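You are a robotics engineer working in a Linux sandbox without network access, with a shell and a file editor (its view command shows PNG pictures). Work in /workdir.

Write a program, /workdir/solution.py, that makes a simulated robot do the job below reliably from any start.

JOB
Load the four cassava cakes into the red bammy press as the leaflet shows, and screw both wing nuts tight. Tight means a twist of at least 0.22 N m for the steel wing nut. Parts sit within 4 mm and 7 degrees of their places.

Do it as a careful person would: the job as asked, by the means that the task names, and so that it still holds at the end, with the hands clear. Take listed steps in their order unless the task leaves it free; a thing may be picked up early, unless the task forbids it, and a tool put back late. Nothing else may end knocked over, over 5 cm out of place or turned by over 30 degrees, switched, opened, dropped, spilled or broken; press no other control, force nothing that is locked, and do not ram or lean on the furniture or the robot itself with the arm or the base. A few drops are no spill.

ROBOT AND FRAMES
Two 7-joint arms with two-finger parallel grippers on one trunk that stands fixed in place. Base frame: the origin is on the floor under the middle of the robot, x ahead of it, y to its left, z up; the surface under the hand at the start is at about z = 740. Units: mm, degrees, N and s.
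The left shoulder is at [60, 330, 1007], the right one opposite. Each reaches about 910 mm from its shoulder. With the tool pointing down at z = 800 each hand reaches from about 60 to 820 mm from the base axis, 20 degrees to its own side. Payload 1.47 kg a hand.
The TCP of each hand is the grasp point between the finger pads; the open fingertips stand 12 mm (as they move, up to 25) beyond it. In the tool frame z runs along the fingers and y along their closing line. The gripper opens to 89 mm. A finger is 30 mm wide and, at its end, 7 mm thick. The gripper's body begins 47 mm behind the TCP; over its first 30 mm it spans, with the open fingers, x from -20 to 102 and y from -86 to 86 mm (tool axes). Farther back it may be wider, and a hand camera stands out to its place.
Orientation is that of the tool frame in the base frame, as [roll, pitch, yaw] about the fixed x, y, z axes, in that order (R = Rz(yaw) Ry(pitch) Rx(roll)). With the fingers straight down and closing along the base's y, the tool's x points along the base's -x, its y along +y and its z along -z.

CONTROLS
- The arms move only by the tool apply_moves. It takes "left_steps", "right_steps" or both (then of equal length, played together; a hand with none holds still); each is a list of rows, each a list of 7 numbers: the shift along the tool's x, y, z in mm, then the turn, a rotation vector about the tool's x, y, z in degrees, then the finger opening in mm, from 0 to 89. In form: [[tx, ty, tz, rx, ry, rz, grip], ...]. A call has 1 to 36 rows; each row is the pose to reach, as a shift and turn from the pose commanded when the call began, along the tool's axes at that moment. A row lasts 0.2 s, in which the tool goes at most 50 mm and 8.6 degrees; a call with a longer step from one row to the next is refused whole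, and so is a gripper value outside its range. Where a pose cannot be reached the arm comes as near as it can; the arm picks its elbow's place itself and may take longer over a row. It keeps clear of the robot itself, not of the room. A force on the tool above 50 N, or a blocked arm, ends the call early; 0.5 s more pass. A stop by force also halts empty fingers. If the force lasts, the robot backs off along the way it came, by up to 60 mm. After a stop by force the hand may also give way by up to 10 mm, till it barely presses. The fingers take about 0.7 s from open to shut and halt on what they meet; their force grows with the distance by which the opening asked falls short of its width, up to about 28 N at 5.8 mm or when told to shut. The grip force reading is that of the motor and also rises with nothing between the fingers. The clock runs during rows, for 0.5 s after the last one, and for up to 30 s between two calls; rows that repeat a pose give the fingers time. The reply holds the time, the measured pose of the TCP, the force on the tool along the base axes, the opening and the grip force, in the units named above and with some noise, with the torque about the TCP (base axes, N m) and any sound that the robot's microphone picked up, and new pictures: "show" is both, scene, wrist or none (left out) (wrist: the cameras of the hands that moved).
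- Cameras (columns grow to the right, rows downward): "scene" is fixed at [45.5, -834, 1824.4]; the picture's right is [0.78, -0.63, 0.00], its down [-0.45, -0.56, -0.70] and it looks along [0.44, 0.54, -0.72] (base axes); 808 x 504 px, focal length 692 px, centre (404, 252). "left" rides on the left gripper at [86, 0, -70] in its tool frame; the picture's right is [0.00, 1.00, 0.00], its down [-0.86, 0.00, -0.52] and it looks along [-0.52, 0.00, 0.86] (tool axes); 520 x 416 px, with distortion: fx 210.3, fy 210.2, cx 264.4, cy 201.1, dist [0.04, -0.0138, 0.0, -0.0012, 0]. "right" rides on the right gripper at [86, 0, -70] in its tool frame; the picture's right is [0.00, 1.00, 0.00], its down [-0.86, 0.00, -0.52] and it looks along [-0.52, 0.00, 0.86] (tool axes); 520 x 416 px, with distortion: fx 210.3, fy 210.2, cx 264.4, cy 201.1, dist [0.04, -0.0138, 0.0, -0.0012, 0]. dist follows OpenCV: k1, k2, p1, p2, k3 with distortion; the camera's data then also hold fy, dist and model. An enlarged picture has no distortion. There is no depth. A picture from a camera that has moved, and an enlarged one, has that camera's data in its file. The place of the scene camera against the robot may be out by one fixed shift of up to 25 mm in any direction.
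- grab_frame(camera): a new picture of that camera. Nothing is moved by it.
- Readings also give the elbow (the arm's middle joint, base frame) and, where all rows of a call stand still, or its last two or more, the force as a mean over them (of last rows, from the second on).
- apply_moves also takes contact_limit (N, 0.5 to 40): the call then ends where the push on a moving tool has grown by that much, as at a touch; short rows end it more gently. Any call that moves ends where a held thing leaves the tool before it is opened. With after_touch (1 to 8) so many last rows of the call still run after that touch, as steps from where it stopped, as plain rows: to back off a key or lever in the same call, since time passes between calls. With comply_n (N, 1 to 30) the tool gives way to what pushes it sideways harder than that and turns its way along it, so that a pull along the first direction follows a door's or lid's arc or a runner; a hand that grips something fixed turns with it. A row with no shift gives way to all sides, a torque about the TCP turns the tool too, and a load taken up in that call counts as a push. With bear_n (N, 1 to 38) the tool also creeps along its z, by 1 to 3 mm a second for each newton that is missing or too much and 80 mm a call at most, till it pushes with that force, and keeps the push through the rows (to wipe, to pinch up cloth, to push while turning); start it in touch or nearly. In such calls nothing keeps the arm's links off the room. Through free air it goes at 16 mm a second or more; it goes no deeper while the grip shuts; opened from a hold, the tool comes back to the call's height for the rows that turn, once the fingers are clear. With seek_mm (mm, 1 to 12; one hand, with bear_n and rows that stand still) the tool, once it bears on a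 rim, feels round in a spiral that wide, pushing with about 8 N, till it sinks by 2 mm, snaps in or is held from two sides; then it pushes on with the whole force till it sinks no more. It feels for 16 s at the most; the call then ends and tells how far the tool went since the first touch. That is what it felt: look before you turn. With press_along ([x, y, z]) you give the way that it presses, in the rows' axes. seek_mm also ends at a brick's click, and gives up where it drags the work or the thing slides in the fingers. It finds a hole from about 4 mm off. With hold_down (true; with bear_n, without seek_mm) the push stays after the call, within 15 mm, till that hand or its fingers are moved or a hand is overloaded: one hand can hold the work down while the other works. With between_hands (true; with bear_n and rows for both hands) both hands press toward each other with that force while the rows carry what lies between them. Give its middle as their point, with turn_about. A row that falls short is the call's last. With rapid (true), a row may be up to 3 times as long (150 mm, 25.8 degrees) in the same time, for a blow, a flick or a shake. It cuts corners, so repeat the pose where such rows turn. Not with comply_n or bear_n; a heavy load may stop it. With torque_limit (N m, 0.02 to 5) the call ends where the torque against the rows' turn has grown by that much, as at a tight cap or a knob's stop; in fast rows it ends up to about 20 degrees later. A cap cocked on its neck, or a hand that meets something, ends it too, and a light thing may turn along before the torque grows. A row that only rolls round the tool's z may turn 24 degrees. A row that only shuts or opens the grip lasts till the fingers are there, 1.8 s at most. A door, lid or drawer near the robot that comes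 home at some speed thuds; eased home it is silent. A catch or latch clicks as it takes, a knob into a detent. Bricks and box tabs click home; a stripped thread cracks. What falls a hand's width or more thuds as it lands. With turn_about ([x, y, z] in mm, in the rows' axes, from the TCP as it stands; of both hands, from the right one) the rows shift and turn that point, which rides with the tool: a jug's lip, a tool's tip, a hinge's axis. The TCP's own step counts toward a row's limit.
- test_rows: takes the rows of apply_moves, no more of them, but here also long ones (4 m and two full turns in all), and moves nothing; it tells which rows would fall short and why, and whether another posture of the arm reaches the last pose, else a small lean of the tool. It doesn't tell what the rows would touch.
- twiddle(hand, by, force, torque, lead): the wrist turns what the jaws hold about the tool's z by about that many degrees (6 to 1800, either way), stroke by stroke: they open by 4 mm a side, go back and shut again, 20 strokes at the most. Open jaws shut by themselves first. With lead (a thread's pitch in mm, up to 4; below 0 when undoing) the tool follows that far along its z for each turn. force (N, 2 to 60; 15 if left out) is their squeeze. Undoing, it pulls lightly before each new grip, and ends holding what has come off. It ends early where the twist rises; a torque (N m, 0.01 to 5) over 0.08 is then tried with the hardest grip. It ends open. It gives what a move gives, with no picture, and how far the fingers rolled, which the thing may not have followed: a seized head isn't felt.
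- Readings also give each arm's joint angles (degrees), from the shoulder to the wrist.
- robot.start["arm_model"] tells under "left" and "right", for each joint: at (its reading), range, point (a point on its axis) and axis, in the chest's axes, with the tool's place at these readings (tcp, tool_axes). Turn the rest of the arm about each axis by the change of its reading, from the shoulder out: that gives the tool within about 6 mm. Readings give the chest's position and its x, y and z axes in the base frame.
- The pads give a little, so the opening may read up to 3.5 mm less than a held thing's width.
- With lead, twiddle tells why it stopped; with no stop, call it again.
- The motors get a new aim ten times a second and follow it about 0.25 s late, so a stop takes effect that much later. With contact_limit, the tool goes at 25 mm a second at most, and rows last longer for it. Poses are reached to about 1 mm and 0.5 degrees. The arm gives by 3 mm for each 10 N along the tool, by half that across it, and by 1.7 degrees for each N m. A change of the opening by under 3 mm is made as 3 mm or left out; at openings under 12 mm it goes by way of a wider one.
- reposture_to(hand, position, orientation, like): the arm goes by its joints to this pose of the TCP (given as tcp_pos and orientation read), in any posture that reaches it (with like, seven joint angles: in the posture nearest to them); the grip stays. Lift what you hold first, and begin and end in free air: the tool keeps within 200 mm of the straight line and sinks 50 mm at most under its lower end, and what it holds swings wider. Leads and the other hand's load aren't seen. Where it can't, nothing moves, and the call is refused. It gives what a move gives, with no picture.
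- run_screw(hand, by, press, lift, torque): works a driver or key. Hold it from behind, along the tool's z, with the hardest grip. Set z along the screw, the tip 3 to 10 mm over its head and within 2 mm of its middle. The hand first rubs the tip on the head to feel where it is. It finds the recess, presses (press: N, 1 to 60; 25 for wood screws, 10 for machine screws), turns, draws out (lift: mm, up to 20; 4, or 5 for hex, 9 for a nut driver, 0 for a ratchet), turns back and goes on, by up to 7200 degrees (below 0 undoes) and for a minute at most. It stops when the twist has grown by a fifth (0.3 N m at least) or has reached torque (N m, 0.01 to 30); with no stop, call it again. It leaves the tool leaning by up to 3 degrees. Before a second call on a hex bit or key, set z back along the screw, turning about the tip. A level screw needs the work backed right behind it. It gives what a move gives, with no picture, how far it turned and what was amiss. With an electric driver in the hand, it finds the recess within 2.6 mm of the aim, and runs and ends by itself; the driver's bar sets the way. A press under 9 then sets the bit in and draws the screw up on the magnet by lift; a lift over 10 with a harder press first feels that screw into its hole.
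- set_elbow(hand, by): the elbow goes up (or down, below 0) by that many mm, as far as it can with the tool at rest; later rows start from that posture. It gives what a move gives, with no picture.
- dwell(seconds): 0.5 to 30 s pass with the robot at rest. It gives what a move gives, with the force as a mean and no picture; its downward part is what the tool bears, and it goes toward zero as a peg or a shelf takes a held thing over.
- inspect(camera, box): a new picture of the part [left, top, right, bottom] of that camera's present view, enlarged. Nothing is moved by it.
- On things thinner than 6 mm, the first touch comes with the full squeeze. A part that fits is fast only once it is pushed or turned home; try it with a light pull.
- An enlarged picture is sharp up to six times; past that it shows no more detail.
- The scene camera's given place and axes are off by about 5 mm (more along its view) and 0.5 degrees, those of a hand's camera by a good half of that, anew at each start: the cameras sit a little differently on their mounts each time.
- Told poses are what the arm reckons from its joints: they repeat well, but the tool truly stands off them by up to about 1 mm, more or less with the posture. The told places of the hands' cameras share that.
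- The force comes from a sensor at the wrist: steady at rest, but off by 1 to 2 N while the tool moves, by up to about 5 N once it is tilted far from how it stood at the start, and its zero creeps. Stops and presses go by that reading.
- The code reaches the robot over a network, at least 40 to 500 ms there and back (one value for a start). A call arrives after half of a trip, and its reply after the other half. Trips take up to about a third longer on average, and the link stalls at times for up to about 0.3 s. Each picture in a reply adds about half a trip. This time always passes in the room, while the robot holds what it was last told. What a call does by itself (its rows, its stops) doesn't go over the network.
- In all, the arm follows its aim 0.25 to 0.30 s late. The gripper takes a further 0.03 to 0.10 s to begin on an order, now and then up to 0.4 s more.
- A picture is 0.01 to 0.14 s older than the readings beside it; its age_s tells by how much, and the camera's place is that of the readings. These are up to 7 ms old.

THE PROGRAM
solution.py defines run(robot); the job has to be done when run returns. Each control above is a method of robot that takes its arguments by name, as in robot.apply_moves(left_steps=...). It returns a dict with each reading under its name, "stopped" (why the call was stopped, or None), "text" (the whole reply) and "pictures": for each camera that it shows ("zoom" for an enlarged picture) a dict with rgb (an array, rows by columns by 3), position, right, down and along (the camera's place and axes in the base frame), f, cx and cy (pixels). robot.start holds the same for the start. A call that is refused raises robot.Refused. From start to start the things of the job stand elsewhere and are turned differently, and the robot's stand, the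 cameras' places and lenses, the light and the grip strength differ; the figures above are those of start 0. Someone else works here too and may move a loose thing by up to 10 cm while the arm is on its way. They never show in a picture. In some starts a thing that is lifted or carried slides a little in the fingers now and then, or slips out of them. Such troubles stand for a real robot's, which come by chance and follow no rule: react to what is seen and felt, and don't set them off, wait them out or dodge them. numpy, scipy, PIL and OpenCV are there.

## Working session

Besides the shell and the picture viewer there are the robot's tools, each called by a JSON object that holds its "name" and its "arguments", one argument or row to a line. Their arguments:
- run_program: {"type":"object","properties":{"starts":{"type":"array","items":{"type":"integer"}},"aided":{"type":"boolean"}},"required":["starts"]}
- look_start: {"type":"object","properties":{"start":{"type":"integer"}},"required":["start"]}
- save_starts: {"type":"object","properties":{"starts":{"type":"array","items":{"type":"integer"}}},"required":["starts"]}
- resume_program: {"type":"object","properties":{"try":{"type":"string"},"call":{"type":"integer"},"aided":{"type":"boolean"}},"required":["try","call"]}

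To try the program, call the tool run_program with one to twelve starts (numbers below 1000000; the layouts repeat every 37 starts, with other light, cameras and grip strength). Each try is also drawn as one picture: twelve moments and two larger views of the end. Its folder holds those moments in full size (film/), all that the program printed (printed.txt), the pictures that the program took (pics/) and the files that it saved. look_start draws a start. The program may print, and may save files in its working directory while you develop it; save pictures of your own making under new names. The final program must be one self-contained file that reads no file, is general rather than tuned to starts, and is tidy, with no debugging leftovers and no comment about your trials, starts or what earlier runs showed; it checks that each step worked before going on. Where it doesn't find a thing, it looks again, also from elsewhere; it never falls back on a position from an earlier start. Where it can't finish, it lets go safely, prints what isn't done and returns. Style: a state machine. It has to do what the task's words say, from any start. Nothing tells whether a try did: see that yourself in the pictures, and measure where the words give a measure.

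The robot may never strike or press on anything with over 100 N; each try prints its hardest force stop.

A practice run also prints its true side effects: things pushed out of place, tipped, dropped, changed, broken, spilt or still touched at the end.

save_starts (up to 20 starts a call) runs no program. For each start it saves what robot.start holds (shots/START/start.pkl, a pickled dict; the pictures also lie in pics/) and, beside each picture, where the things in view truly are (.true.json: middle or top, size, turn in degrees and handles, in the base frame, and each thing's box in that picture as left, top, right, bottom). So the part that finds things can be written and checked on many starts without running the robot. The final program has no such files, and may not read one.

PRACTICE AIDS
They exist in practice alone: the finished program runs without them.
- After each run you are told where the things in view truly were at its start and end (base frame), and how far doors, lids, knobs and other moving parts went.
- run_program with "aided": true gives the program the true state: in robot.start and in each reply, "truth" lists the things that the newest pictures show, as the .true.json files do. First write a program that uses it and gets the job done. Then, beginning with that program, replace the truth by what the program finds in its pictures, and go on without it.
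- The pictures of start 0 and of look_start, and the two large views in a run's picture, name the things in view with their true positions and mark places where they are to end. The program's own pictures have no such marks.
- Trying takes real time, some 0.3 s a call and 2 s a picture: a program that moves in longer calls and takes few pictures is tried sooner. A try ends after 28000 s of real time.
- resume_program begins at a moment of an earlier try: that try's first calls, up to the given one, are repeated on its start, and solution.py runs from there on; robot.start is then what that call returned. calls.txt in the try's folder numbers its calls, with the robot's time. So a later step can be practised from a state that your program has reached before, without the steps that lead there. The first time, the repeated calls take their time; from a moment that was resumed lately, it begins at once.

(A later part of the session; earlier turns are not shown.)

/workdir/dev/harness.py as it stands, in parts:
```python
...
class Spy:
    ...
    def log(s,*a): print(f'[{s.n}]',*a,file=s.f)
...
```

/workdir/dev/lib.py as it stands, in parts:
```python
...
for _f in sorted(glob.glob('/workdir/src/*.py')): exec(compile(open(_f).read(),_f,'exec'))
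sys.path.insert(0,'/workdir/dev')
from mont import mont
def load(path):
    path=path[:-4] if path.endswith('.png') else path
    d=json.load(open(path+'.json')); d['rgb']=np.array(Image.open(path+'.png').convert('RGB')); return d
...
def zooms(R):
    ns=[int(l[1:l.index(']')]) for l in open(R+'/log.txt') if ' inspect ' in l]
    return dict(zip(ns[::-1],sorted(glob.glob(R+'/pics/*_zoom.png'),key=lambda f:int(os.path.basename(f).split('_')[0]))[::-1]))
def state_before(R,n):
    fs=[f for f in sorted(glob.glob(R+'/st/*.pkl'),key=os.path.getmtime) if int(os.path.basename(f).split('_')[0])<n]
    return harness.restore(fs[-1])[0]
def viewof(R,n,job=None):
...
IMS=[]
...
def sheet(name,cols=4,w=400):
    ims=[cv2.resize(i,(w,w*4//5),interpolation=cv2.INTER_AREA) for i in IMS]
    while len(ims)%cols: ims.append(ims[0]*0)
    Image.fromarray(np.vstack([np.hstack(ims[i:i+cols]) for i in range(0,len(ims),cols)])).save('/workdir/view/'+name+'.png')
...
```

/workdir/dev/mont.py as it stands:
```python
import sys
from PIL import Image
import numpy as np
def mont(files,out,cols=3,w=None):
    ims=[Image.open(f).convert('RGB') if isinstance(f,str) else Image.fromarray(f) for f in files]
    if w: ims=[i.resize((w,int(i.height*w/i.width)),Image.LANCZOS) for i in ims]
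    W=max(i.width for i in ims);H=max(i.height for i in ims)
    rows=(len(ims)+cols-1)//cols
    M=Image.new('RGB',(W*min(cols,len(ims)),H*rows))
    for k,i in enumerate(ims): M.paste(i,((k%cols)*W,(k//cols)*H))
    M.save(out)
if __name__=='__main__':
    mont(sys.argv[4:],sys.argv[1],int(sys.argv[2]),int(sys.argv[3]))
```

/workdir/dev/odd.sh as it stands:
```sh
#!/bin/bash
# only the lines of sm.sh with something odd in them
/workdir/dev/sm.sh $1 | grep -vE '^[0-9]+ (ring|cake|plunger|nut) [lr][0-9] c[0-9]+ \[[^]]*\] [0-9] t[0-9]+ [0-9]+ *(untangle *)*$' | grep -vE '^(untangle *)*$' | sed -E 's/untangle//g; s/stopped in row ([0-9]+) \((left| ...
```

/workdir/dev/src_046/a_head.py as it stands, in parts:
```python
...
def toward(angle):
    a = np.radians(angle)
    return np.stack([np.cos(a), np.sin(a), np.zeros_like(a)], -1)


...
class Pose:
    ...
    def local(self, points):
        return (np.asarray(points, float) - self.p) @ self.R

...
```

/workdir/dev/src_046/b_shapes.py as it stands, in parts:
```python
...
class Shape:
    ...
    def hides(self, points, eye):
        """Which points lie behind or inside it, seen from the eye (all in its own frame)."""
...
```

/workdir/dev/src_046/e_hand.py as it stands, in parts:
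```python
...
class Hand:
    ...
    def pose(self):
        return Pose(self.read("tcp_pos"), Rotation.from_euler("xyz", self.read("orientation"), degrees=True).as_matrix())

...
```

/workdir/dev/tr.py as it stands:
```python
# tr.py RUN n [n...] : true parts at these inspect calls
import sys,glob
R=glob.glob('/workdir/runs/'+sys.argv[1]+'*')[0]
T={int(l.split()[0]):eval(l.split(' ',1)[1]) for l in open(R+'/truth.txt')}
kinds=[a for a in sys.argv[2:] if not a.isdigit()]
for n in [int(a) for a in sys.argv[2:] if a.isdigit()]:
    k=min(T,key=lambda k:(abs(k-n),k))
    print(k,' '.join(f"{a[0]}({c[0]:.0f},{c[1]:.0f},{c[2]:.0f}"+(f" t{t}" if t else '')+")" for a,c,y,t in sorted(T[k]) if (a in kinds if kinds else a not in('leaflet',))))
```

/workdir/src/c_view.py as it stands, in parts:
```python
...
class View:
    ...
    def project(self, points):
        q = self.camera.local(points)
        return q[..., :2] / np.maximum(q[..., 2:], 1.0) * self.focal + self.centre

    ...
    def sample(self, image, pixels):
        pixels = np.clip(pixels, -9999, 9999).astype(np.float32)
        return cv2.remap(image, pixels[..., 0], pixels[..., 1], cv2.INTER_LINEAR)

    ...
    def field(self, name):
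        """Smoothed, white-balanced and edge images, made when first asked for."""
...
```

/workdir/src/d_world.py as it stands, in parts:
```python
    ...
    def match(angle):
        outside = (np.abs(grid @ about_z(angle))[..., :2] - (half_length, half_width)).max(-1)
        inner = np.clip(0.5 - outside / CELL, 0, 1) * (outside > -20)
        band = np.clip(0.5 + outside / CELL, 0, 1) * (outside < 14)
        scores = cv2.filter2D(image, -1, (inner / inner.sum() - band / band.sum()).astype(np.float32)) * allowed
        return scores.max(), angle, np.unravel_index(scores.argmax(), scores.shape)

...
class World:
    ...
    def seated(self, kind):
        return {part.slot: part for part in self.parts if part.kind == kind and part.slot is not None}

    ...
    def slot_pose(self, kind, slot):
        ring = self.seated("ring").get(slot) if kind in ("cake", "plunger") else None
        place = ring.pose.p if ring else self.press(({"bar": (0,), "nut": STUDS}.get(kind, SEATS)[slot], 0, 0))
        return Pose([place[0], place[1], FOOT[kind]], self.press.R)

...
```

{"name": "run_program", "arguments": {
  "starts": [5032,5033,5034,5035,5036,5037,5038,5039,5040,5041,5042,5043],
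  "aided": true
}}

```text
start 5032: the program ran to its end; ended at 1001 s after 486 calls; force stops 0; side effects: none; picture: runs/047_start5032/film.png
truly, at the start (base frame, mm): press ring middle [602.0, 244.0, 758.0], turned 135.0 degrees; cassava cake middle [616.0, -384.0, 755.0], turned -90.0 degrees; wooden plunger middle [659.0, 132.0, 760.0], turned -44.0 degrees; press ring middle [437.0, 197.0, 758.0], turned -73.0 degrees; cassava cake middle [616.0, -464.0, 755.0], turned -90.0 degrees; wooden plunger middle [722.0, -33.0, 760.0], turned -78.0 degrees; press ring middle [707.0, 251.0, 758.0], turned 71.0 degrees; cassava cake middle [696.0, -384.0, 755.0], turned -90.0 degrees; wooden plunger middle [711.0, -121.0, 760.0], turned -113.0 degrees; press ring middle [498.0, 281.0, 758.0], turned -44.0 degrees; cassava cake middle [696.0, -464.0, 755.0], turned -90.0 degrees; wooden plunger middle [673.0, -193.0, 760.0], turned -79.0 degrees; press bar middle [467.0, -141.0, 749.0], turned -91.0 degrees; steel wing nut middle [728.0, 122.0, 751.0], turned -105.0 degrees; steel wing nut middle [708.0, -256.0, 751.0], turned -90.0 degrees
truly, at the end (base frame, mm): press ring middle [593.0, 29.0, 778.0], turned 115.0 degrees; wooden plunger middle [592.0, -39.0, 802.0], turned -64.0 degrees; press ring middle [594.0, -170.0, 778.0], turned 57.0 degrees; cassava cake middle [595.0, -171.0, 771.0], turned -56.0 degrees; wooden plunger middle [594.0, 29.0, 802.0], turned -68.0 degrees; press ring middle [594.0, -104.0, 778.0], turned 42.0 degrees; wooden plunger middle [593.0, -170.0, 802.0], turned -76.0 degrees; press ring middle [592.0, -39.0, 778.0], turned -74.0 degrees; wooden plunger middle [594.0, -104.0, 802.0], turned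 -69.0 degrees; press bar middle [592.0, -72.0, 831.0], turned -90.0 degrees; steel wing nut middle [593.0, 82.0, 851.0], turned 159.0 degrees; steel wing nut middle [593.0, -224.0, 851.0], turned 19.0 degrees; leaflet middle [892.0, -71.0, 873.0], turned -90.0 degrees
forced drop ring [ 620. -151.  814.] call 92
Step 'set_in' did not work out: the ring has left the fingers
hook the right arm fell 14 mm and 1 degrees short
forced drop plunger [ 595. -206.  845.] call 195
Step 'set_in' did not work out: the plunger has left the fingers
The press is loaded and both nuts are tight.
real 946 779 calls 486

start 5033: the program ran to its end; ended at 1150 s after 562 calls; force stops 0; side effects: none; picture: runs/047_start5033/film.png
truly, at the start (base frame, mm): press ring middle [460.0, 217.0, 758.0], turned 165.0 degrees; cassava cake middle [597.0, -437.0, 755.0], turned -111.0 degrees; wooden plunger middle [801.0, 112.0, 760.0], turned 154.0 degrees; press ring middle [640.0, 84.0, 758.0], turned -92.0 degrees; cassava cake middle [568.0, -512.0, 755.0], turned -111.0 degrees; wooden plunger middle [546.0, 30.0, 760.0], turned -106.0 degrees; press ring middle [723.0, 225.0, 758.0], turned -168.0 degrees; cassava cake middle [671.0, -466.0, 755.0], turned -111.0 degrees; wooden plunger middle [746.0, -169.0, 760.0], turned -75.0 degrees; press ring middle [538.0, 150.0, 758.0], turned 148.0 degrees; cassava cake middle [643.0, -540.0, 755.0], turned -111.0 degrees; wooden plunger middle [786.0, -303.0, 760.0], turned -119.0 degrees; press bar middle [487.0, -240.0, 749.0], turned 83.0 degrees; steel wing nut middle [750.0, 64.0, 749.0], turned -83.0 degrees; steel wing nut middle [725.0, -348.0, 751.0], turned -85.0 degrees
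truly, at the end (base frame, mm): press ring middle [663.0, -174.0, 778.0], turned 125.0 degrees; wooden plunger middle [665.0, -109.0, 802.0], turned 134.0 degrees; press ring middle [664.0, -43.0, 778.0], turned -103.0 degrees; wooden plunger middle [663.0, -175.0, 802.0], turned -126.0 degrees; press ring middle [664.0, -109.0, 778.0], turned 161.0 degrees; wooden plunger middle [664.0, -239.0, 802.0], turned -76.0 degrees; press ring middle [664.0, -240.0, 778.0], turned 107.0 degrees; wooden plunger middle [664.0, -42.0, 802.0], turned -98.0 degrees; press bar middle [664.0, -142.0, 831.0], turned 90.0 degrees; steel wing nut middle [664.0, -294.0, 851.0], turned 36.0 degrees; steel wing nut middle [664.0, 12.0, 851.0], turned 144.0 degrees; leaflet middle [949.0, -127.0, 873.0], turned -87.0 degrees
forced drop cake [ 641. -205.  841.] call 100
Step 'set_in' did not work out: the cake has left the fingers
Step 'fetch' did not work out: the fingers missed the cake
Step 'carry' did not work out: stopped in row 3 (left hand): the held thing left the tool; the commanded pose is now the measured one
forced drop nut [671. -11. 889.] call 330
Step 'set_in' did not work out: the nut has left the fingers
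The press is loaded and both nuts are tight.
real 1106 900 calls 562

start 5034: the program ran to its end; ended at 598 s after 292 calls; force stops 0; side effects: none; picture: runs/047_start5034/film.png
truly, at the start (base frame, mm): press ring middle [418.0, 190.0, 758.0], turned -44.0 degrees; cassava cake middle [559.0, -435.0, 755.0], turned -118.0 degrees; wooden plunger middle [686.0, 30.0, 760.0], turned -91.0 degrees; press ring middle [502.0, 79.0, 758.0], turned -72.0 degrees; cassava cake middle [522.0, -506.0, 755.0], turned -118.0 degrees; wooden plunger middle [744.0, 118.0, 760.0], turned -21.0 degrees; press ring middle [573.0, 273.0, 758.0], turned -170.0 degrees; cassava cake middle [630.0, -473.0, 755.0], turned -118.0 degrees; wooden plunger middle [740.0, -115.0, 760.0], turned -59.0 degrees; press ring middle [681.0, 169.0, 758.0], turned 145.0 degrees; cassava cake middle [593.0, -543.0, 755.0], turned -118.0 degrees; wooden plunger middle [709.0, -286.0, 760.0], turned -95.0 degrees; press bar middle [429.0, -227.0, 749.0], turned 86.0 degrees; steel wing nut middle [759.0, 192.0, 749.0], turned -41.0 degrees; steel wing nut middle [674.0, -346.0, 751.0], turned -72.0 degrees
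truly, at the end (base frame, mm): press ring middle [594.0, -241.0, 778.0], turned -94.0 degrees; cassava cake middle [593.0, -174.0, 771.0], turned -82.0 degrees; wooden plunger middle [564.0, 278.0, 760.0], turned -70.0 degrees; press ring middle [593.0, -109.0, 778.0], turned -92.0 degrees; cassava cake middle [594.0, -241.0, 771.0], turned -92.0 degrees; wooden plunger middle [744.0, 118.0, 760.0], turned -21.0 degrees; press ring middle [593.0, -43.0, 778.0], turned 160.0 degrees; cassava cake middle [592.0, -108.0, 771.0], turned -86.0 degrees; wooden plunger middle [504.0, 158.0, 760.0], turned -28.0 degrees; press ring middle [594.0, -174.0, 778.0], turned -101.0 degrees; cassava cake middle [630.0, -78.0, 781.0], turned -64.0 degrees; wooden plunger middle [709.0, -286.0, 760.0], turned -95.0 degrees; press bar middle [429.0, -227.0, 749.0], turned 86.0 degrees; steel wing nut middle [759.0, 192.0, 749.0], turned -41.0 degrees; steel wing nut middle [674.0, -346.0, 751.0], turned -72.0 degrees; blue enamel tray middle [576.0, -489.0, 746.0], turned -118.0 degrees
hook the left arm fell 10 mm and 0 degrees short
forced drop ring [590. -15. 793.] call 43
Step 'set_in' did not work out: the ring has left the fingers
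forced drop cake [608. -70. 840.] call 171
Step 'set_in' did not work out: the cake has left the fingers
Not done: cake 4 is not in its place; plunger 1 is not in its place; plunger 2 is not in its place; plunger 3 is not in its place; plunger 4 is not in its place; bar 1 is not in its place; nut 1 is not in its place; nut 2 is not in its place; nut 1 is not down and tight; nut 2 is not down and tight.
real 610 423 calls 292

start 5035: the program ran to its end; ended at 1038 s after 494 calls; force stops 0; side effects: none; picture: runs/047_start5035/film.png
truly, at the start (base frame, mm): press ring middle [480.0, 267.0, 758.0], turned 132.0 degrees; cassava cake middle [550.0, -336.0, 755.0], turned -84.0 degrees; wooden plunger middle [676.0, 87.0, 760.0], turned -75.0 degrees; press ring middle [563.0, 172.0, 758.0], turned -3.0 degrees; cassava cake middle [558.0, -416.0, 755.0], turned -84.0 degrees; wooden plunger middle [723.0, -27.0, 760.0], turned -61.0 degrees; press ring middle [605.0, 254.0, 758.0], turned 123.0 degrees; cassava cake middle [630.0, -328.0, 755.0], turned -84.0 degrees; wooden plunger middle [675.0, -95.0, 760.0], turned -78.0 degrees; press ring middle [764.0, 204.0, 758.0], turned -33.0 degrees; cassava cake middle [638.0, -408.0, 755.0], turned -84.0 degrees; wooden plunger middle [679.0, -198.0, 760.0], turned -78.0 degrees; press bar middle [473.0, 5.0, 749.0], turned -72.0 degrees; steel wing nut middle [826.0, 305.0, 749.0], turned -84.0 degrees; steel wing nut middle [737.0, -274.0, 751.0], turned -75.0 degrees
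truly, at the end (base frame, mm): press ring middle [594.0, 29.0, 778.0], turned 114.0 degrees; cassava cake middle [594.0, -169.0, 771.0], turned -68.0 degrees; wooden plunger middle [593.0, -105.0, 802.0], turned -64.0 degrees; press ring middle [594.0, -37.0, 778.0], turned -22.0 degrees; cassava cake middle [595.0, -38.0, 771.0], turned -38.0 degrees; wooden plunger middle [594.0, 29.0, 802.0], turned -51.0 degrees; press ring middle [594.0, -104.0, 778.0], turned 94.0 degrees; cassava cake middle [595.0, -104.0, 771.0], turned -58.0 degrees; wooden plunger middle [594.0, -37.0, 802.0], turned -68.0 degrees; press ring middle [593.0, -170.0, 778.0], turned -62.0 degrees; cassava cake middle [595.0, 29.0, 771.0], turned -46.0 degrees; wooden plunger middle [593.0, -169.0, 802.0], turned -78.0 degrees; press bar middle [593.0, -71.0, 831.0], turned -90.0 degrees; steel wing nut middle [593.0, 82.0, 852.0], turned 50.0 degrees; steel wing nut middle [593.0, -224.0, 851.0], turned 170.0 degrees; leaflet middle [892.0, -71.0, 873.0], turned -90.0 degrees
forced drop cake [ 589. -129.  835.] call 138
Step 'set_in' did not work out: the cake has left the fingers
forced drop nut [ 617. -187.  898.] call 264
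Step 'set_in' did not work out: the nut has left the fingers
Step 'fetch' did not work out: the fingers missed the nut
The press is loaded and both nuts are tight.
real 965 796 calls 494

start 5036: the program ran to its end; ended at 1439 s after 583 calls; force stops 0; side effects: none; picture: runs/047_start5036/film.png
truly, at the start (base frame, mm): press ring middle [674.0, 148.0, 758.0], turned -150.0 degrees; cassava cake middle [614.0, -441.0, 755.0], turned -106.0 degrees; wooden plunger middle [703.0, -32.0, 760.0], turned -105.0 degrees; press ring middle [597.0, 107.0, 758.0], turned 2.0 degrees; cassava cake middle [592.0, -518.0, 755.0], turned -106.0 degrees; wooden plunger middle [791.0, 86.0, 760.0], turned -172.0 degrees; press ring middle [756.0, 187.0, 758.0], turned 34.0 degrees; cassava cake middle [691.0, -463.0, 755.0], turned -106.0 degrees; wooden plunger middle [535.0, -327.0, 760.0], turned 44.0 degrees; press ring middle [658.0, 42.0, 758.0], turned -111.0 degrees; cassava cake middle [669.0, -540.0, 755.0], turned -106.0 degrees; wooden plunger middle [439.0, -351.0, 760.0], turned 64.0 degrees; press bar middle [482.0, -95.0, 749.0], turned -88.0 degrees; steel wing nut middle [540.0, 183.0, 749.0], turned -160.0 degrees; steel wing nut middle [752.0, -376.0, 751.0], turned -67.0 degrees
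truly, at the end (base frame, mm): press ring middle [628.0, -79.0, 778.0], turned -170.0 degrees; cassava cake middle [630.0, -275.0, 771.0], turned -81.0 degrees; wooden plunger middle [629.0, -79.0, 802.0], turned -105.0 degrees; press ring middle [630.0, -276.0, 778.0], turned -58.0 degrees; wooden plunger middle [629.0, -145.0, 802.0], turned 168.0 degrees; press ring middle [628.0, -209.0, 778.0], turned 5.0 degrees; cassava cake middle [627.0, -144.0, 771.0], turned -72.0 degrees; wooden plunger middle [628.0, -209.0, 802.0], turned 55.0 degrees; press ring middle [628.0, -144.0, 778.0], turned 95.0 degrees; wooden plunger middle [630.0, -277.0, 802.0], turned 147.0 degrees; press bar middle [629.0, -176.0, 831.0], turned -90.0 degrees; steel wing nut middle [628.0, -330.0, 851.0], turned 97.0 degrees; steel wing nut middle [628.0, -24.0, 852.0], turned 9.0 degrees; leaflet middle [927.0, -177.0, 873.0], turned -90.0 degrees; blue enamel tray middle [641.0, -491.0, 746.0], turned -106.0 degrees
forced drop ring [ 627. -136.  810.] call 60
Step 'set_in' did not work out: the ring has left the fingers
forced drop plunger [ 634. -240.  828.] call 253
Step 'set_in' did not work out: the plunger has left the fingers
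The press is loaded and both nuts are tight.
real 1308 1083 calls 583

start 5037: the program ran to its end; ended at 487 s after 212 calls; force stops 0; side effects: none; picture: runs/047_start5037/film.png
truly, at the start (base frame, mm): press ring middle [676.0, 221.0, 758.0], turned -105.0 degrees; cassava cake middle [628.0, -384.0, 755.0], turned -116.0 degrees; wooden plunger middle [627.0, 286.0, 760.0], turned -138.0 degrees; press ring middle [651.0, 88.0, 758.0], turned 52.0 degrees; cassava cake middle [593.0, -456.0, 755.0], turned -116.0 degrees; wooden plunger middle [775.0, 67.0, 760.0], turned -129.0 degrees; press ring middle [725.0, 125.0, 758.0], turned 136.0 degrees; cassava cake middle [700.0, -418.0, 755.0], turned -116.0 degrees; wooden plunger middle [759.0, -19.0, 760.0], turned -80.0 degrees; press ring middle [455.0, 233.0, 758.0], turned -39.0 degrees; cassava cake middle [665.0, -491.0, 755.0], turned -116.0 degrees; wooden plunger middle [735.0, -276.0, 760.0], turned -98.0 degrees; press bar middle [531.0, -95.0, 749.0], turned -88.0 degrees; steel wing nut middle [616.0, 166.0, 749.0], turned 62.0 degrees; steel wing nut middle [767.0, -341.0, 751.0], turned -91.0 degrees
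truly, at the end (base frame, mm): press ring middle [663.0, -43.0, 778.0], turned -125.0 degrees; cassava cake middle [665.0, -173.0, 771.0], turned -98.0 degrees; wooden plunger middle [627.0, 286.0, 760.0], turned -138.0 degrees; press ring middle [664.0, -174.0, 778.0], turned 33.0 degrees; cassava cake middle [665.0, -240.0, 781.0], turned -42.0 degrees; wooden plunger middle [775.0, 67.0, 760.0], turned -129.0 degrees; press ring middle [663.0, -108.0, 778.0], turned 117.0 degrees; cassava cake middle [664.0, -109.0, 771.0], turned -84.0 degrees; wooden plunger middle [759.0, -19.0, 760.0], turned -80.0 degrees; press ring middle [665.0, -240.0, 778.0], turned -89.0 degrees; cassava cake middle [665.0, -491.0, 755.0], turned -116.0 degrees; wooden plunger middle [735.0, -276.0, 760.0], turned -98.0 degrees; press bar middle [531.0, -95.0, 749.0], turned -88.0 degrees; steel wing nut middle [616.0, 166.0, 749.0], turned 62.0 degrees; steel wing nut middle [767.0, -341.0, 751.0], turned -91.0 degrees; blue enamel tray middle [646.0, -437.0, 746.0], turned -116.0 degrees
Step 'fetch' did not work out: the fingers missed the ring
forced drop cake [ 652. -242.  828.] call 142
Step 'set_in' did not work out: the cake has left the fingers
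Not done: cake 1 is not in its place; cake 4 is not in its place; plunger 1 is not in its place; plunger 2 is not in its place; plunger 3 is not in its place; plunger 4 is not in its place; bar 1 is not in its place; nut 1 is not in its place; nut 2 is not in its place; nut 1 is not down and tight; nut 2 is not down and tight.
real 501 379 calls 212

start 5038: the program ran to its end; ended at 988 s after 500 calls; force stops 0; side effects: none; picture: runs/047_start5038/film.png
truly, at the start (base frame, mm): press ring middle [373.0, 29.0, 758.0], turned 83.0 degrees; cassava cake middle [620.0, -506.0, 755.0], turned -99.0 degrees; wooden plunger middle [821.0, 106.0, 760.0], turned 81.0 degrees; press ring middle [608.0, 23.0, 758.0], turned -157.0 degrees; cassava cake middle [607.0, -585.0, 755.0], turned -99.0 degrees; wooden plunger middle [664.0, -310.0, 760.0], turned -77.0 degrees; press ring middle [594.0, 246.0, 758.0], turned -137.0 degrees; cassava cake middle [699.0, -519.0, 755.0], turned -99.0 degrees; wooden plunger middle [714.0, -135.0, 760.0], turned -65.0 degrees; press ring middle [685.0, 68.0, 758.0], turned 16.0 degrees; cassava cake middle [686.0, -598.0, 755.0], turned -99.0 degrees; wooden plunger middle [677.0, -55.0, 760.0], turned -94.0 degrees; press bar middle [467.0, -306.0, 749.0], turned 111.0 degrees; steel wing nut middle [486.0, -147.0, 749.0], turned -169.0 degrees; steel wing nut middle [717.0, -405.0, 751.0], turned -93.0 degrees
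truly, at the end (base frame, mm): press ring middle [593.0, -245.0, 778.0], turned 44.0 degrees; wooden plunger middle [592.0, -244.0, 802.0], turned 51.0 degrees; press ring middle [594.0, -179.0, 778.0], turned -177.0 degrees; wooden plunger middle [594.0, -112.0, 802.0], turned -58.0 degrees; press ring middle [594.0, -310.0, 778.0], turned -25.0 degrees; wooden plunger middle [594.0, -310.0, 802.0], turned -88.0 degrees; press ring middle [593.0, -112.0, 778.0], turned -4.0 degrees; wooden plunger middle [595.0, -178.0, 802.0], turned -103.0 degrees; press bar middle [592.0, -213.0, 831.0], turned 90.0 degrees; steel wing nut middle [593.0, -365.0, 851.0], turned 150.0 degrees; steel wing nut middle [593.0, -59.0, 851.0], turned -157.0 degrees; leaflet middle [892.0, -212.0, 873.0], turned -90.0 degrees
forced drop ring [ 618. -111.  817.] call 43
Step 'set_in' did not work out: the ring has left the fingers
forced drop nut [ 580. -354.  892.] call 266
Step 'set_in' did not work out: the nut has left the fingers
The press is loaded and both nuts are tight.
real 930 802 calls 500

start 5039: the program ran to its end; ended at 1064 s after 530 calls; force stops 0; side effects: none; picture: runs/047_start5039/film.png
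truly, at the start (base frame, mm): press ring middle [644.0, 114.0, 758.0], turned -171.0 degrees; cassava cake middle [472.0, -537.0, 755.0], turned -77.0 degrees; wooden plunger middle [669.0, -101.0, 760.0], turned -88.0 degrees; press ring middle [733.0, 9.0, 758.0], turned 136.0 degrees; cassava cake middle [490.0, -615.0, 755.0], turned -77.0 degrees; wooden plunger middle [727.0, -157.0, 760.0], turned -93.0 degrees; press ring middle [577.0, 54.0, 758.0], turned 103.0 degrees; cassava cake middle [550.0, -520.0, 755.0], turned -77.0 degrees; wooden plunger middle [685.0, -231.0, 760.0], turned -64.0 degrees; press ring middle [506.0, -15.0, 758.0], turned 161.0 degrees; cassava cake middle [568.0, -598.0, 755.0], turned -77.0 degrees; wooden plunger middle [709.0, -366.0, 760.0], turned -88.0 degrees; press bar middle [385.0, -256.0, 749.0], turned 95.0 degrees; steel wing nut middle [510.0, 136.0, 749.0], turned 161.0 degrees; steel wing nut middle [704.0, -451.0, 751.0], turned -69.0 degrees; blue enamel tray middle [520.0, -567.0, 746.0], turned -77.0 degrees
truly, at the end (base frame, mm): press ring middle [594.0, -112.0, 778.0], turned -149.0 degrees; wooden plunger middle [594.0, -245.0, 802.0], turned -99.0 degrees; press ring middle [593.0, -311.0, 778.0], turned 75.0 degrees; wooden plunger middle [594.0, -310.0, 802.0], turned -104.0 degrees; press ring middle [593.0, -245.0, 778.0], turned 78.0 degrees; wooden plunger middle [595.0, -113.0, 802.0], turned -54.0 degrees; press ring middle [594.0, -179.0, 778.0], turned 140.0 degrees; wooden plunger middle [594.0, -179.0, 802.0], turned 1.0 degrees; press bar middle [593.0, -213.0, 831.0], turned 90.0 degrees; steel wing nut middle [593.0, -365.0, 851.0], turned -144.0 degrees; steel wing nut middle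 [593.0, -59.0, 851.0], turned -109.0 degrees; leaflet middle [892.0, -212.0, 873.0], turned -90.0 degrees
forced drop ring [ 606. -139.  810.] call 42
Step 'set_in' did not work out: the ring has left the fingers
forced drop plunger [ 586. -140.  834.] call 242
Step 'set_in' did not work out: the plunger has left the fingers
Step 'carry' did not work out: stopped in row 24 (right hand): the held thing left the tool; the commanded pose is now the measured one
The press is loaded and both nuts are tight.
real 1016 834 calls 530

start 5040: the program ran to its end; ended at 949 s after 377 calls; force stops 0; side effects: none; picture: runs/047_start5040/film.png
truly, at the start (base frame, mm): press ring middle [582.0, -53.0, 758.0], turned 59.0 degrees; cassava cake middle [649.0, -390.0, 755.0], turned -104.0 degrees; wooden plunger middle [813.0, 178.0, 760.0], turned -4.0 degrees; press ring middle [562.0, 116.0, 758.0], turned -162.0 degrees; cassava cake middle [629.0, -468.0, 755.0], turned -104.0 degrees; wooden plunger middle [800.0, -70.0, 760.0], turned -86.0 degrees; press ring middle [582.0, 266.0, 758.0], turned -15.0 degrees; cassava cake middle [726.0, -410.0, 755.0], turned -104.0 degrees; wooden plunger middle [464.0, -270.0, 760.0], turned -17.0 degrees; press ring middle [676.0, 127.0, 758.0], turned -124.0 degrees; cassava cake middle [707.0, -487.0, 755.0], turned -104.0 degrees; wooden plunger middle [734.0, -255.0, 760.0], turned -78.0 degrees; press bar middle [486.0, -99.0, 749.0], turned -53.0 degrees; steel wing nut middle [778.0, 58.0, 749.0], turned -128.0 degrees; steel wing nut middle [786.0, -329.0, 751.0], turned -89.0 degrees
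truly, at the end (base frame, mm): press ring middle [663.0, -176.0, 778.0], turned 60.0 degrees; cassava cake middle [664.0, -41.0, 771.0], turned -82.0 degrees; wooden plunger middle [664.0, -109.0, 802.0], turned -24.0 degrees; press ring middle [663.0, -240.0, 778.0], turned 168.0 degrees; wooden plunger middle [663.0, -172.0, 810.0], turned -48.0 degrees; press ring middle [664.0, -43.0, 778.0], turned -45.0 degrees; cassava cake middle [662.0, -177.0, 771.0], turned -90.0 degrees; wooden plunger middle [663.0, -240.0, 802.0], turned -17.0 degrees; press ring middle [664.0, -109.0, 778.0], turned -116.0 degrees; cassava cake middle [665.0, -110.0, 771.0], turned -68.0 degrees; wooden plunger middle [665.0, -43.0, 802.0], turned -58.0 degrees; press bar middle [486.0, -99.0, 749.0], turned -53.0 degrees; steel wing nut middle [778.0, 58.0, 749.0], turned -128.0 degrees; steel wing nut middle [786.0, -329.0, 751.0], turned -89.0 degrees; blue enamel tray middle [678.0, -439.0, 746.0], turned -104.0 degrees
forced drop ring [ 652. -257.  809.] call 82
Step 'set_in' did not work out: the ring has left the fingers
forced drop plunger [ 663. -182.  830.] call 240
Step 'set_in' did not work out: the plunger has left the fingers
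Step 'fetch' did not work out: the fingers met something on their way to the plunger
Not done: plunger 2 is not in its place; bar 1 is not in its place; nut 1 is not in its place; nut 2 is not in its place; nut 1 is not down and tight; nut 2 is not down and tight.
real 901 629 calls 377

start 5041: the program ran to its end; ended at 681 s after 332 calls; force stops 0; side effects: none; picture: runs/047_start5041/film.png
truly, at the start (base frame, mm): press ring middle [556.0, 304.0, 758.0], turned 85.0 degrees; cassava cake middle [576.0, -426.0, 755.0], turned -66.0 degrees; wooden plunger middle [508.0, 120.0, 760.0], turned -107.0 degrees; press ring middle [608.0, 234.0, 758.0], turned 50.0 degrees; cassava cake middle [609.0, -499.0, 755.0], turned -66.0 degrees; wooden plunger middle [726.0, -59.0, 760.0], turned -106.0 degrees; press ring middle [668.0, 298.0, 758.0], turned 38.0 degrees; cassava cake middle [649.0, -393.0, 755.0], turned -66.0 degrees; wooden plunger middle [520.0, -227.0, 760.0], turned 120.0 degrees; press ring middle [704.0, 78.0, 758.0], turned -157.0 degrees; cassava cake middle [682.0, -466.0, 755.0], turned -66.0 degrees; wooden plunger middle [704.0, -230.0, 760.0], turned -95.0 degrees; press bar middle [441.0, -100.0, 749.0], turned 74.0 degrees; steel wing nut middle [683.0, 210.0, 749.0], turned -55.0 degrees; steel wing nut middle [749.0, -318.0, 749.0], turned 107.0 degrees
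truly, at the end (base frame, mm): press ring middle [629.0, -7.0, 778.0], turned 54.0 degrees; wooden plunger middle [630.0, -138.0, 802.0], turned -137.0 degrees; press ring middle [629.0, -206.0, 778.0], turned 49.0 degrees; wooden plunger middle [630.0, -7.0, 802.0], turned -96.0 degrees; press ring middle [629.0, -138.0, 778.0], turned 8.0 degrees; wooden plunger middle [629.0, -206.0, 802.0], turned 120.0 degrees; press ring middle [629.0, -73.0, 778.0], turned 164.0 degrees; wooden plunger middle [615.0, -87.0, 806.0], turned -47.0 degrees; press bar middle [441.0, -100.0, 749.0], turned 74.0 degrees; steel wing nut middle [683.0, 210.0, 749.0], turned -55.0 degrees; steel wing nut middle [749.0, -318.0, 749.0], turned 107.0 degrees; blue enamel tray middle [629.0, -446.0, 746.0], turned -66.0 degrees
forced drop plunger [634. -68. 838.] call 199
Step 'set_in' did not work out: the plunger has left the fingers
Not done: plunger 3 is not in its place; bar 1 is not in its place; nut 1 is not in its place; nut 2 is not in its place; nut 1 is not down and tight; nut 2 is not down and tight.
real 702 472 calls 332

start 5042: the program ran to its end; ended at 1228 s after 504 calls; force stops 0; side effects: none; picture: runs/047_start5042/film.png
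truly, at the start (base frame, mm): press ring middle [574.0, -19.0, 758.0], turned 105.0 degrees; cassava cake middle [551.0, -499.0, 755.0], turned -90.0 degrees; wooden plunger middle [735.0, -90.0, 760.0], turned -85.0 degrees; press ring middle [540.0, 117.0, 758.0], turned 165.0 degrees; cassava cake middle [551.0, -579.0, 755.0], turned -90.0 degrees; wooden plunger middle [781.0, -161.0, 760.0], turned -115.0 degrees; press ring middle [749.0, 190.0, 758.0], turned -51.0 degrees; cassava cake middle [631.0, -500.0, 755.0], turned -90.0 degrees; wooden plunger middle [754.0, -237.0, 760.0], turned -81.0 degrees; press ring middle [791.0, 18.0, 758.0], turned -78.0 degrees; cassava cake middle [631.0, -580.0, 755.0], turned -90.0 degrees; wooden plunger middle [769.0, -324.0, 760.0], turned -90.0 degrees; press bar middle [484.0, -138.0, 749.0], turned -57.0 degrees; steel wing nut middle [628.0, 148.0, 749.0], turned 72.0 degrees; steel wing nut middle [778.0, -399.0, 751.0], turned -123.0 degrees
truly, at the end (base frame, mm): press ring middle [663.0, -245.0, 778.0], turned 85.0 degrees; wooden plunger middle [664.0, -311.0, 802.0], turned -104.0 degrees; press ring middle [664.0, -310.0, 778.0], turned 124.0 degrees; cassava cake middle [662.0, -310.0, 771.0], turned -62.0 degrees; wooden plunger middle [664.0, -246.0, 802.0], turned -125.0 degrees; press ring middle [664.0, -112.0, 778.0], turned -60.0 degrees; wooden plunger middle [663.0, -177.0, 802.0], turned -71.0 degrees; press ring middle [664.0, -178.0, 778.0], turned -111.0 degrees; wooden plunger middle [664.0, -111.0, 802.0], turned -91.0 degrees; press bar middle [664.0, -212.0, 831.0], turned -90.0 degrees; steel wing nut middle [664.0, -59.0, 851.0], turned 51.0 degrees; steel wing nut middle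 [664.0, -365.0, 851.0], turned -19.0 degrees; leaflet middle [962.0, -212.0, 873.0], turned -90.0 degrees
forced drop ring [ 666. -139.  817.] call 71
Step 'set_in' did not work out: the ring has left the fingers
forced drop nut [ 656. -352.  894.] call 268
Step 'set_in' did not work out: the nut has left the fingers
Step 'carry' did not work out: stopped in row 13 (right hand): the held thing left the tool; the commanded pose is now the measured one
The press is loaded and both nuts are tight.
real 1101 947 calls 504

start 5043: the program ran to its end; ended at 1296 s after 577 calls; force stops 0; side effects: none; picture: runs/047_start5043/film.png
truly, at the start (base frame, mm): press ring middle [431.0, 262.0, 758.0], turned 8.0 degrees; cassava cake middle [558.0, -381.0, 755.0], turned -114.0 degrees; wooden plunger middle [799.0, 136.0, 760.0], turned 165.0 degrees; press ring middle [591.0, 166.0, 758.0], turned 109.0 degrees; cassava cake middle [526.0, -454.0, 755.0], turned -114.0 degrees; wooden plunger middle [685.0, -72.0, 760.0], turned -90.0 degrees; press ring middle [372.0, 52.0, 758.0], turned -40.0 degrees; cassava cake middle [631.0, -413.0, 755.0], turned -114.0 degrees; wooden plunger middle [681.0, -204.0, 760.0], turned -52.0 degrees; press ring middle [707.0, 74.0, 758.0], turned -95.0 degrees; cassava cake middle [599.0, -486.0, 755.0], turned -114.0 degrees; wooden plunger middle [663.0, -262.0, 760.0], turned -70.0 degrees; press bar middle [388.0, -177.0, 749.0], turned -59.0 degrees; steel wing nut middle [514.0, -105.0, 749.0], turned -6.0 degrees; steel wing nut middle [740.0, -351.0, 751.0], turned -80.0 degrees
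truly, at the end (base frame, mm): press ring middle [592.0, -239.0, 778.0], turned -61.0 degrees; cassava cake middle [591.0, -238.0, 771.0], turned -104.0 degrees; wooden plunger middle [594.0, -108.0, 802.0], turned 147.0 degrees; press ring middle [593.0, -42.0, 778.0], turned 88.0 degrees; wooden plunger middle [592.0, -238.0, 802.0], turned -100.0 degrees; press ring middle [594.0, -174.0, 778.0], turned -72.0 degrees; cassava cake middle [595.0, -109.0, 771.0], turned -86.0 degrees; wooden plunger middle [593.0, -41.0, 802.0], turned -33.0 degrees; press ring middle [594.0, -109.0, 778.0], turned -116.0 degrees; cassava cake middle [593.0, -175.0, 771.0], turned -73.0 degrees; wooden plunger middle [595.0, -174.0, 802.0], turned -60.0 degrees; press bar middle [593.0, -141.0, 831.0], turned -90.0 degrees; steel wing nut middle [593.0, 12.0, 851.0], turned -116.0 degrees; steel wing nut middle [593.0, -294.0, 851.0], turned 10.0 degrees; leaflet middle [894.0, -140.0, 873.0], turned -91.0 degrees; blue enamel tray middle [579.0, -433.0, 746.0], turned -114.0 degrees
forced drop cake [589. -10. 833.] call 156
Step 'set_in' did not work out: the cake has left the fingers
forced drop nut [580.  -4. 900.] call 381
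Step 'set_in' did not work out: the nut has left the fingers
The press is loaded and both nuts are tight.
real 1182 987 calls 577
```

```bash
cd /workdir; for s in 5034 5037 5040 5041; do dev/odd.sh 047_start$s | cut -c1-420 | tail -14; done
```

```text
== /workdir/runs/047_start5034
35 missing [] 
35 ring l3 c13 [681 168 758 ] 0 t0 0 @45 TROUBLE the ring has left the fingers; SEARCH@47 slot@49:ring0,0.0 slot@49:ring1,0.0 slot@49:ring2,0.34 slot@49:ring3,0.3 
49 missing [] 
160 cake r3 c17 [592 -544 755 ] 0 t0 0 held@174:0.3,[-14, 0, 0],23.8 @174 TROUBLE the cake has left the fingers; held@175:0.33,[-14, 0, 2],23.0 SEARCH@177 slot@179:cake3,0.38 
179 missing [] 
179 plunger rN c9 [739 -115 760 ] 0 t5 5 
192 plunger lN c7 [685 30 760 ] 0 t0 0 
228 missing [] 
249 missing [] 
269 missing [] 
289 missing []
== /workdir/runs/047_start5037
35 missing [] 
35 ring l2 c19 [723 121 758 ] 0 t20 20 pick@38:[2, 4, 0] 
63 ring r0 c16 [454 229 758 ] 0 t0 0 @71 TROUBLE the fingers missed the ring; SEARCH@73 slot@75:ring0,0.0 slot@75:ring1,0.0 
75 missing [] 
133 cake r0 c16 [591 -456 755 ] 0 t0 0 held@145:0.22,[-17, 1, -1],25.1 @145 TROUBLE the cake has left the fingers; held@146:0.23,[-17, 1, -1],25.1 SEARCH@148 slot@150:cake0,0.41 NUDGE@150 @154 nudged: height 17.9; @157 nudged: height 17.2; @160 nudged: height 17.9; @163 nudged: height 17.4; @166 nudged: height 17.6; SEARCH@168 slot@170:cake0,0.52 NUDGE@170 @175 nudged: height 17.8; @178 nudged: height 17.5; @181 nudg
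248 missing ['plunger'] tgt@250:0.59,[-0.3, -0.2, 0.6] slot@250:plunger1,0.36 slot@250:plunger2,0.35 
250 missing ['plunger'] 
289 missing ['plunger'] 
310 missing [] 
310 plunger lN c50 [581 -221 784] 116 t45 58 pick@313:[0, 0, 0]False SEARCH@313 slot@315:plunger1,0.2 
315 missing [] 
315 plunger rN c3 [684 -173 825 ] 153 t0 0 pick@318:[-5, 0, 0] @320 TROUBLE the fingers met something on their way to the plunger; 
322 plunger rN c15 [679 -174 825] 155 t5 5 pick@325:[0, 0, 0]False SEARCH@325 tgt@327:0.67,[0.2, -2.1, 0.6] slot@327:plunger1,0.38 
327 missing [] 
327 plunger lN c36 [606 -230 788] 91 t38 53 pick@330:[0, 0, 0]False SEARCH@330 slot@332:plunger1,0.31 
332 missing ['plunger'] slot@334:plunger1,0.16 
334 missing [] 
354 missing ['plunger'] 
374 missing ['plunger']
== /workdir/runs/047_start5041
35 missing [] 
192 plunger r2 c19 [705 -228 760 ] 0 t10 10 @201 TROUBLE the plunger has left the fingers; SEARCH@203 slot@205:plunger0,0.58 slot@205:plunger2,0.35 
205 missing ['plunger'] slot@207:plunger0,0.43 slot@207:plunger2,0.33 
207 missing [] 
244 missing [] 
264 missing [] 
284 missing [] 
304 missing [] 
328 missing []
```

```bash
cd /workdir; cat > tmp_a.py <<'E'
import sys; sys.path.insert(0,'/workdir/dev')
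from lib import *
for s,ns in ((5034,(179,)),(5037,(150,170)),(5040,(248,250,313,318,325)),(5041,(205,207))):
    R=f'runs/047_start{s}'; Z=zooms(R)
    for n in ns:
        im=load(Z[n])['rgb'].copy(); cv2.putText(im,f'{s} {n}',(10,40),0,1.2,(0,255,0),2); IMS.append(im)
sheet('stray',4,480)
E
python tmp_a.py; python dev/tr.py 047_start5034 179 cake;  python dev/tr.py 047_start5037 150 170 211 cake; python dev/tr.py 047_start5040 248 313 325 plunger; python dev/tr.py 047_start5041 205 207 plunger
```

```text
179 c(592,-108,771) c(593,-174,771) c(594,-241,771) c(630,-78,781 t90)
150 c(663,-242,781 t90) c(664,-109,771) c(665,-491,755) c(665,-173,771)
170 c(664,-239,781 t90) c(664,-109,771) c(665,-491,755) c(665,-173,771)
191 c(664,-109,771) c(665,-491,755) c(665,-240,781 t90) c(665,-173,771)
248 p(662,-172,810 t35) p(663,-240,802) p(665,-43,802) p(813,178,760)
313 p(662,-172,810 t35) p(663,-240,802) p(664,-109,802) p(665,-43,802)
325 p(663,-240,802) p(663,-172,810 t37) p(664,-109,802) p(665,-43,802)
205 p(520,-227,760) p(615,-87,806 t79) p(630,-138,802) p(630,-7,802)
207 p(520,-227,760) p(615,-87,806 t79) p(630,-138,802) p(630,-7,802)
```

View /workdir/view/stray.png

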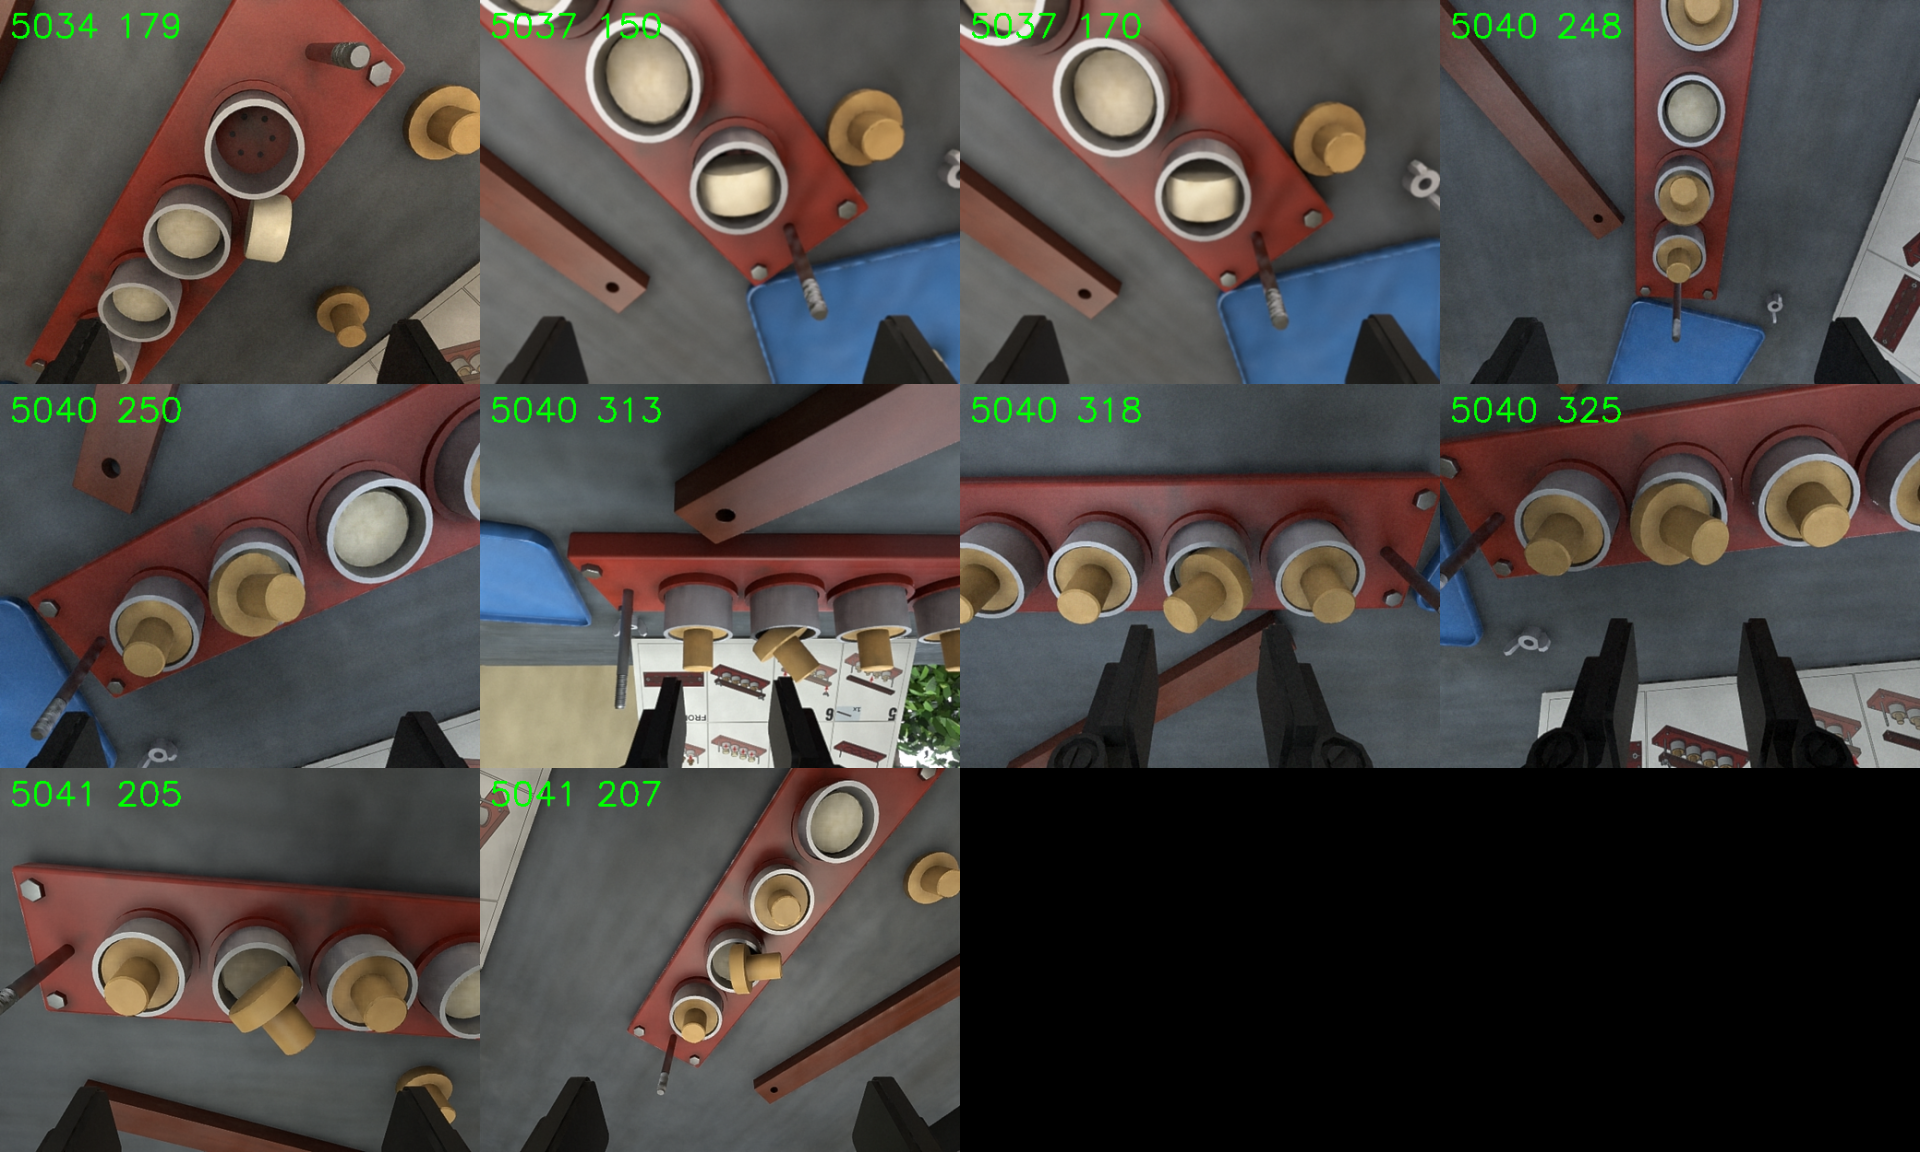

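```bash
cd /workdir; cat > tmp_a.py <<'E'
import sys; sys.path.insert(0,'/workdir/dev')
from lib import *
import lib,re
out={}
for R in sorted(glob.glob('runs/04[4-7]_*')):
    done=set()
    for l in open(R+'/log.txt'):
        m=re.match(r'\[(\d+)\] # in slot (cake|plunger) (\d) (\S+) (\d+)',l)
        if not m or float(m[4])<0.85 or m[2] in done: continue
        done.add(m[2])
        n=int(m[1]); job=state_before(R,n); v=viewof(R,n,job); w=job.world; s=int(m[3]); k=m[2]
        ring=w.seated('ring')[s]; pose=w.slot_pose(k,s); C=np.log(v.field('colour'))
        def col(P):
            c=v.sample(C,v.project(P)[None])[0]; return np.c_[c[:,0]-c[:,2],c[:,1]-c[:,2],c[:,1]]
        A=np.arange(0,360,10.)
        top=pose(np.vstack([toward(A)*r for r in ((5,10,15) if k=='cake' else (4,8))])+(22 if k=='cake' else 40)*UP)
        top=top[~ring.shape.hides(ring.pose.local(top),ring.pose.local(v.eye))]
        rim=ring.pose(toward(A)*24+36*UP)
        wall=np.vstack([toward(A)*r+h*UP for r in (25.6,22.3) for h in ((28,32) if k=='cake' else (20,30))]); wall=wall[~ring.shape.hides(wall,ring.pose.local(v.eye))]
        for name,P in ((k,top),('rim '+k,rim),('wall '+k,ring.pose(wall))):
            if len(P)>3: out.setdefault(name,[]).append(np.median(col(P),0))
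for k,a in out.items():
    a=np.array(a); print(k,len(a),'r-b',np.percentile(a[:,0],[0,10,50,90,100]),'g-b',np.percentile(a[:,1],[0,10,50,90,100]),'g',np.percentile(a[:,2],[0,50,100]))
E
python tmp_a.py
```

```text
cake 46 r-b [0.14 0.16 0.19 0.22 0.23] g-b [0.12 0.13 0.15 0.16 0.17] g [0.39 0.65 0.8 ]
rim cake 46 r-b [-0.07 -0.03 -0.    0.02  0.04] g-b [-0.03 -0.01 -0.    0.01  0.01] g [0.28 0.65 0.81]
wall cake 46 r-b [0.02 0.05 0.07 0.1  0.13] g-b [0.   0.02 0.03 0.04 0.05] g [-0.12  0.09  0.24]
plunger 44 r-b [0.54 0.63 0.7  0.73 0.75] g-b [0.36 0.42 0.46 0.48 0.49] g [0.13 0.41 0.72]
rim plunger 44 r-b [-0.11 -0.01  0.03  0.06  0.06] g-b [-0.02 -0.01  0.01  0.02  0.02] g [0.26 0.57 0.83]
wall plunger 44 r-b [0.21 0.31 0.48 0.57 0.67] g-b [0.08 0.1  0.18 0.28 0.35] g [-0.06  0.19  0.42]
```

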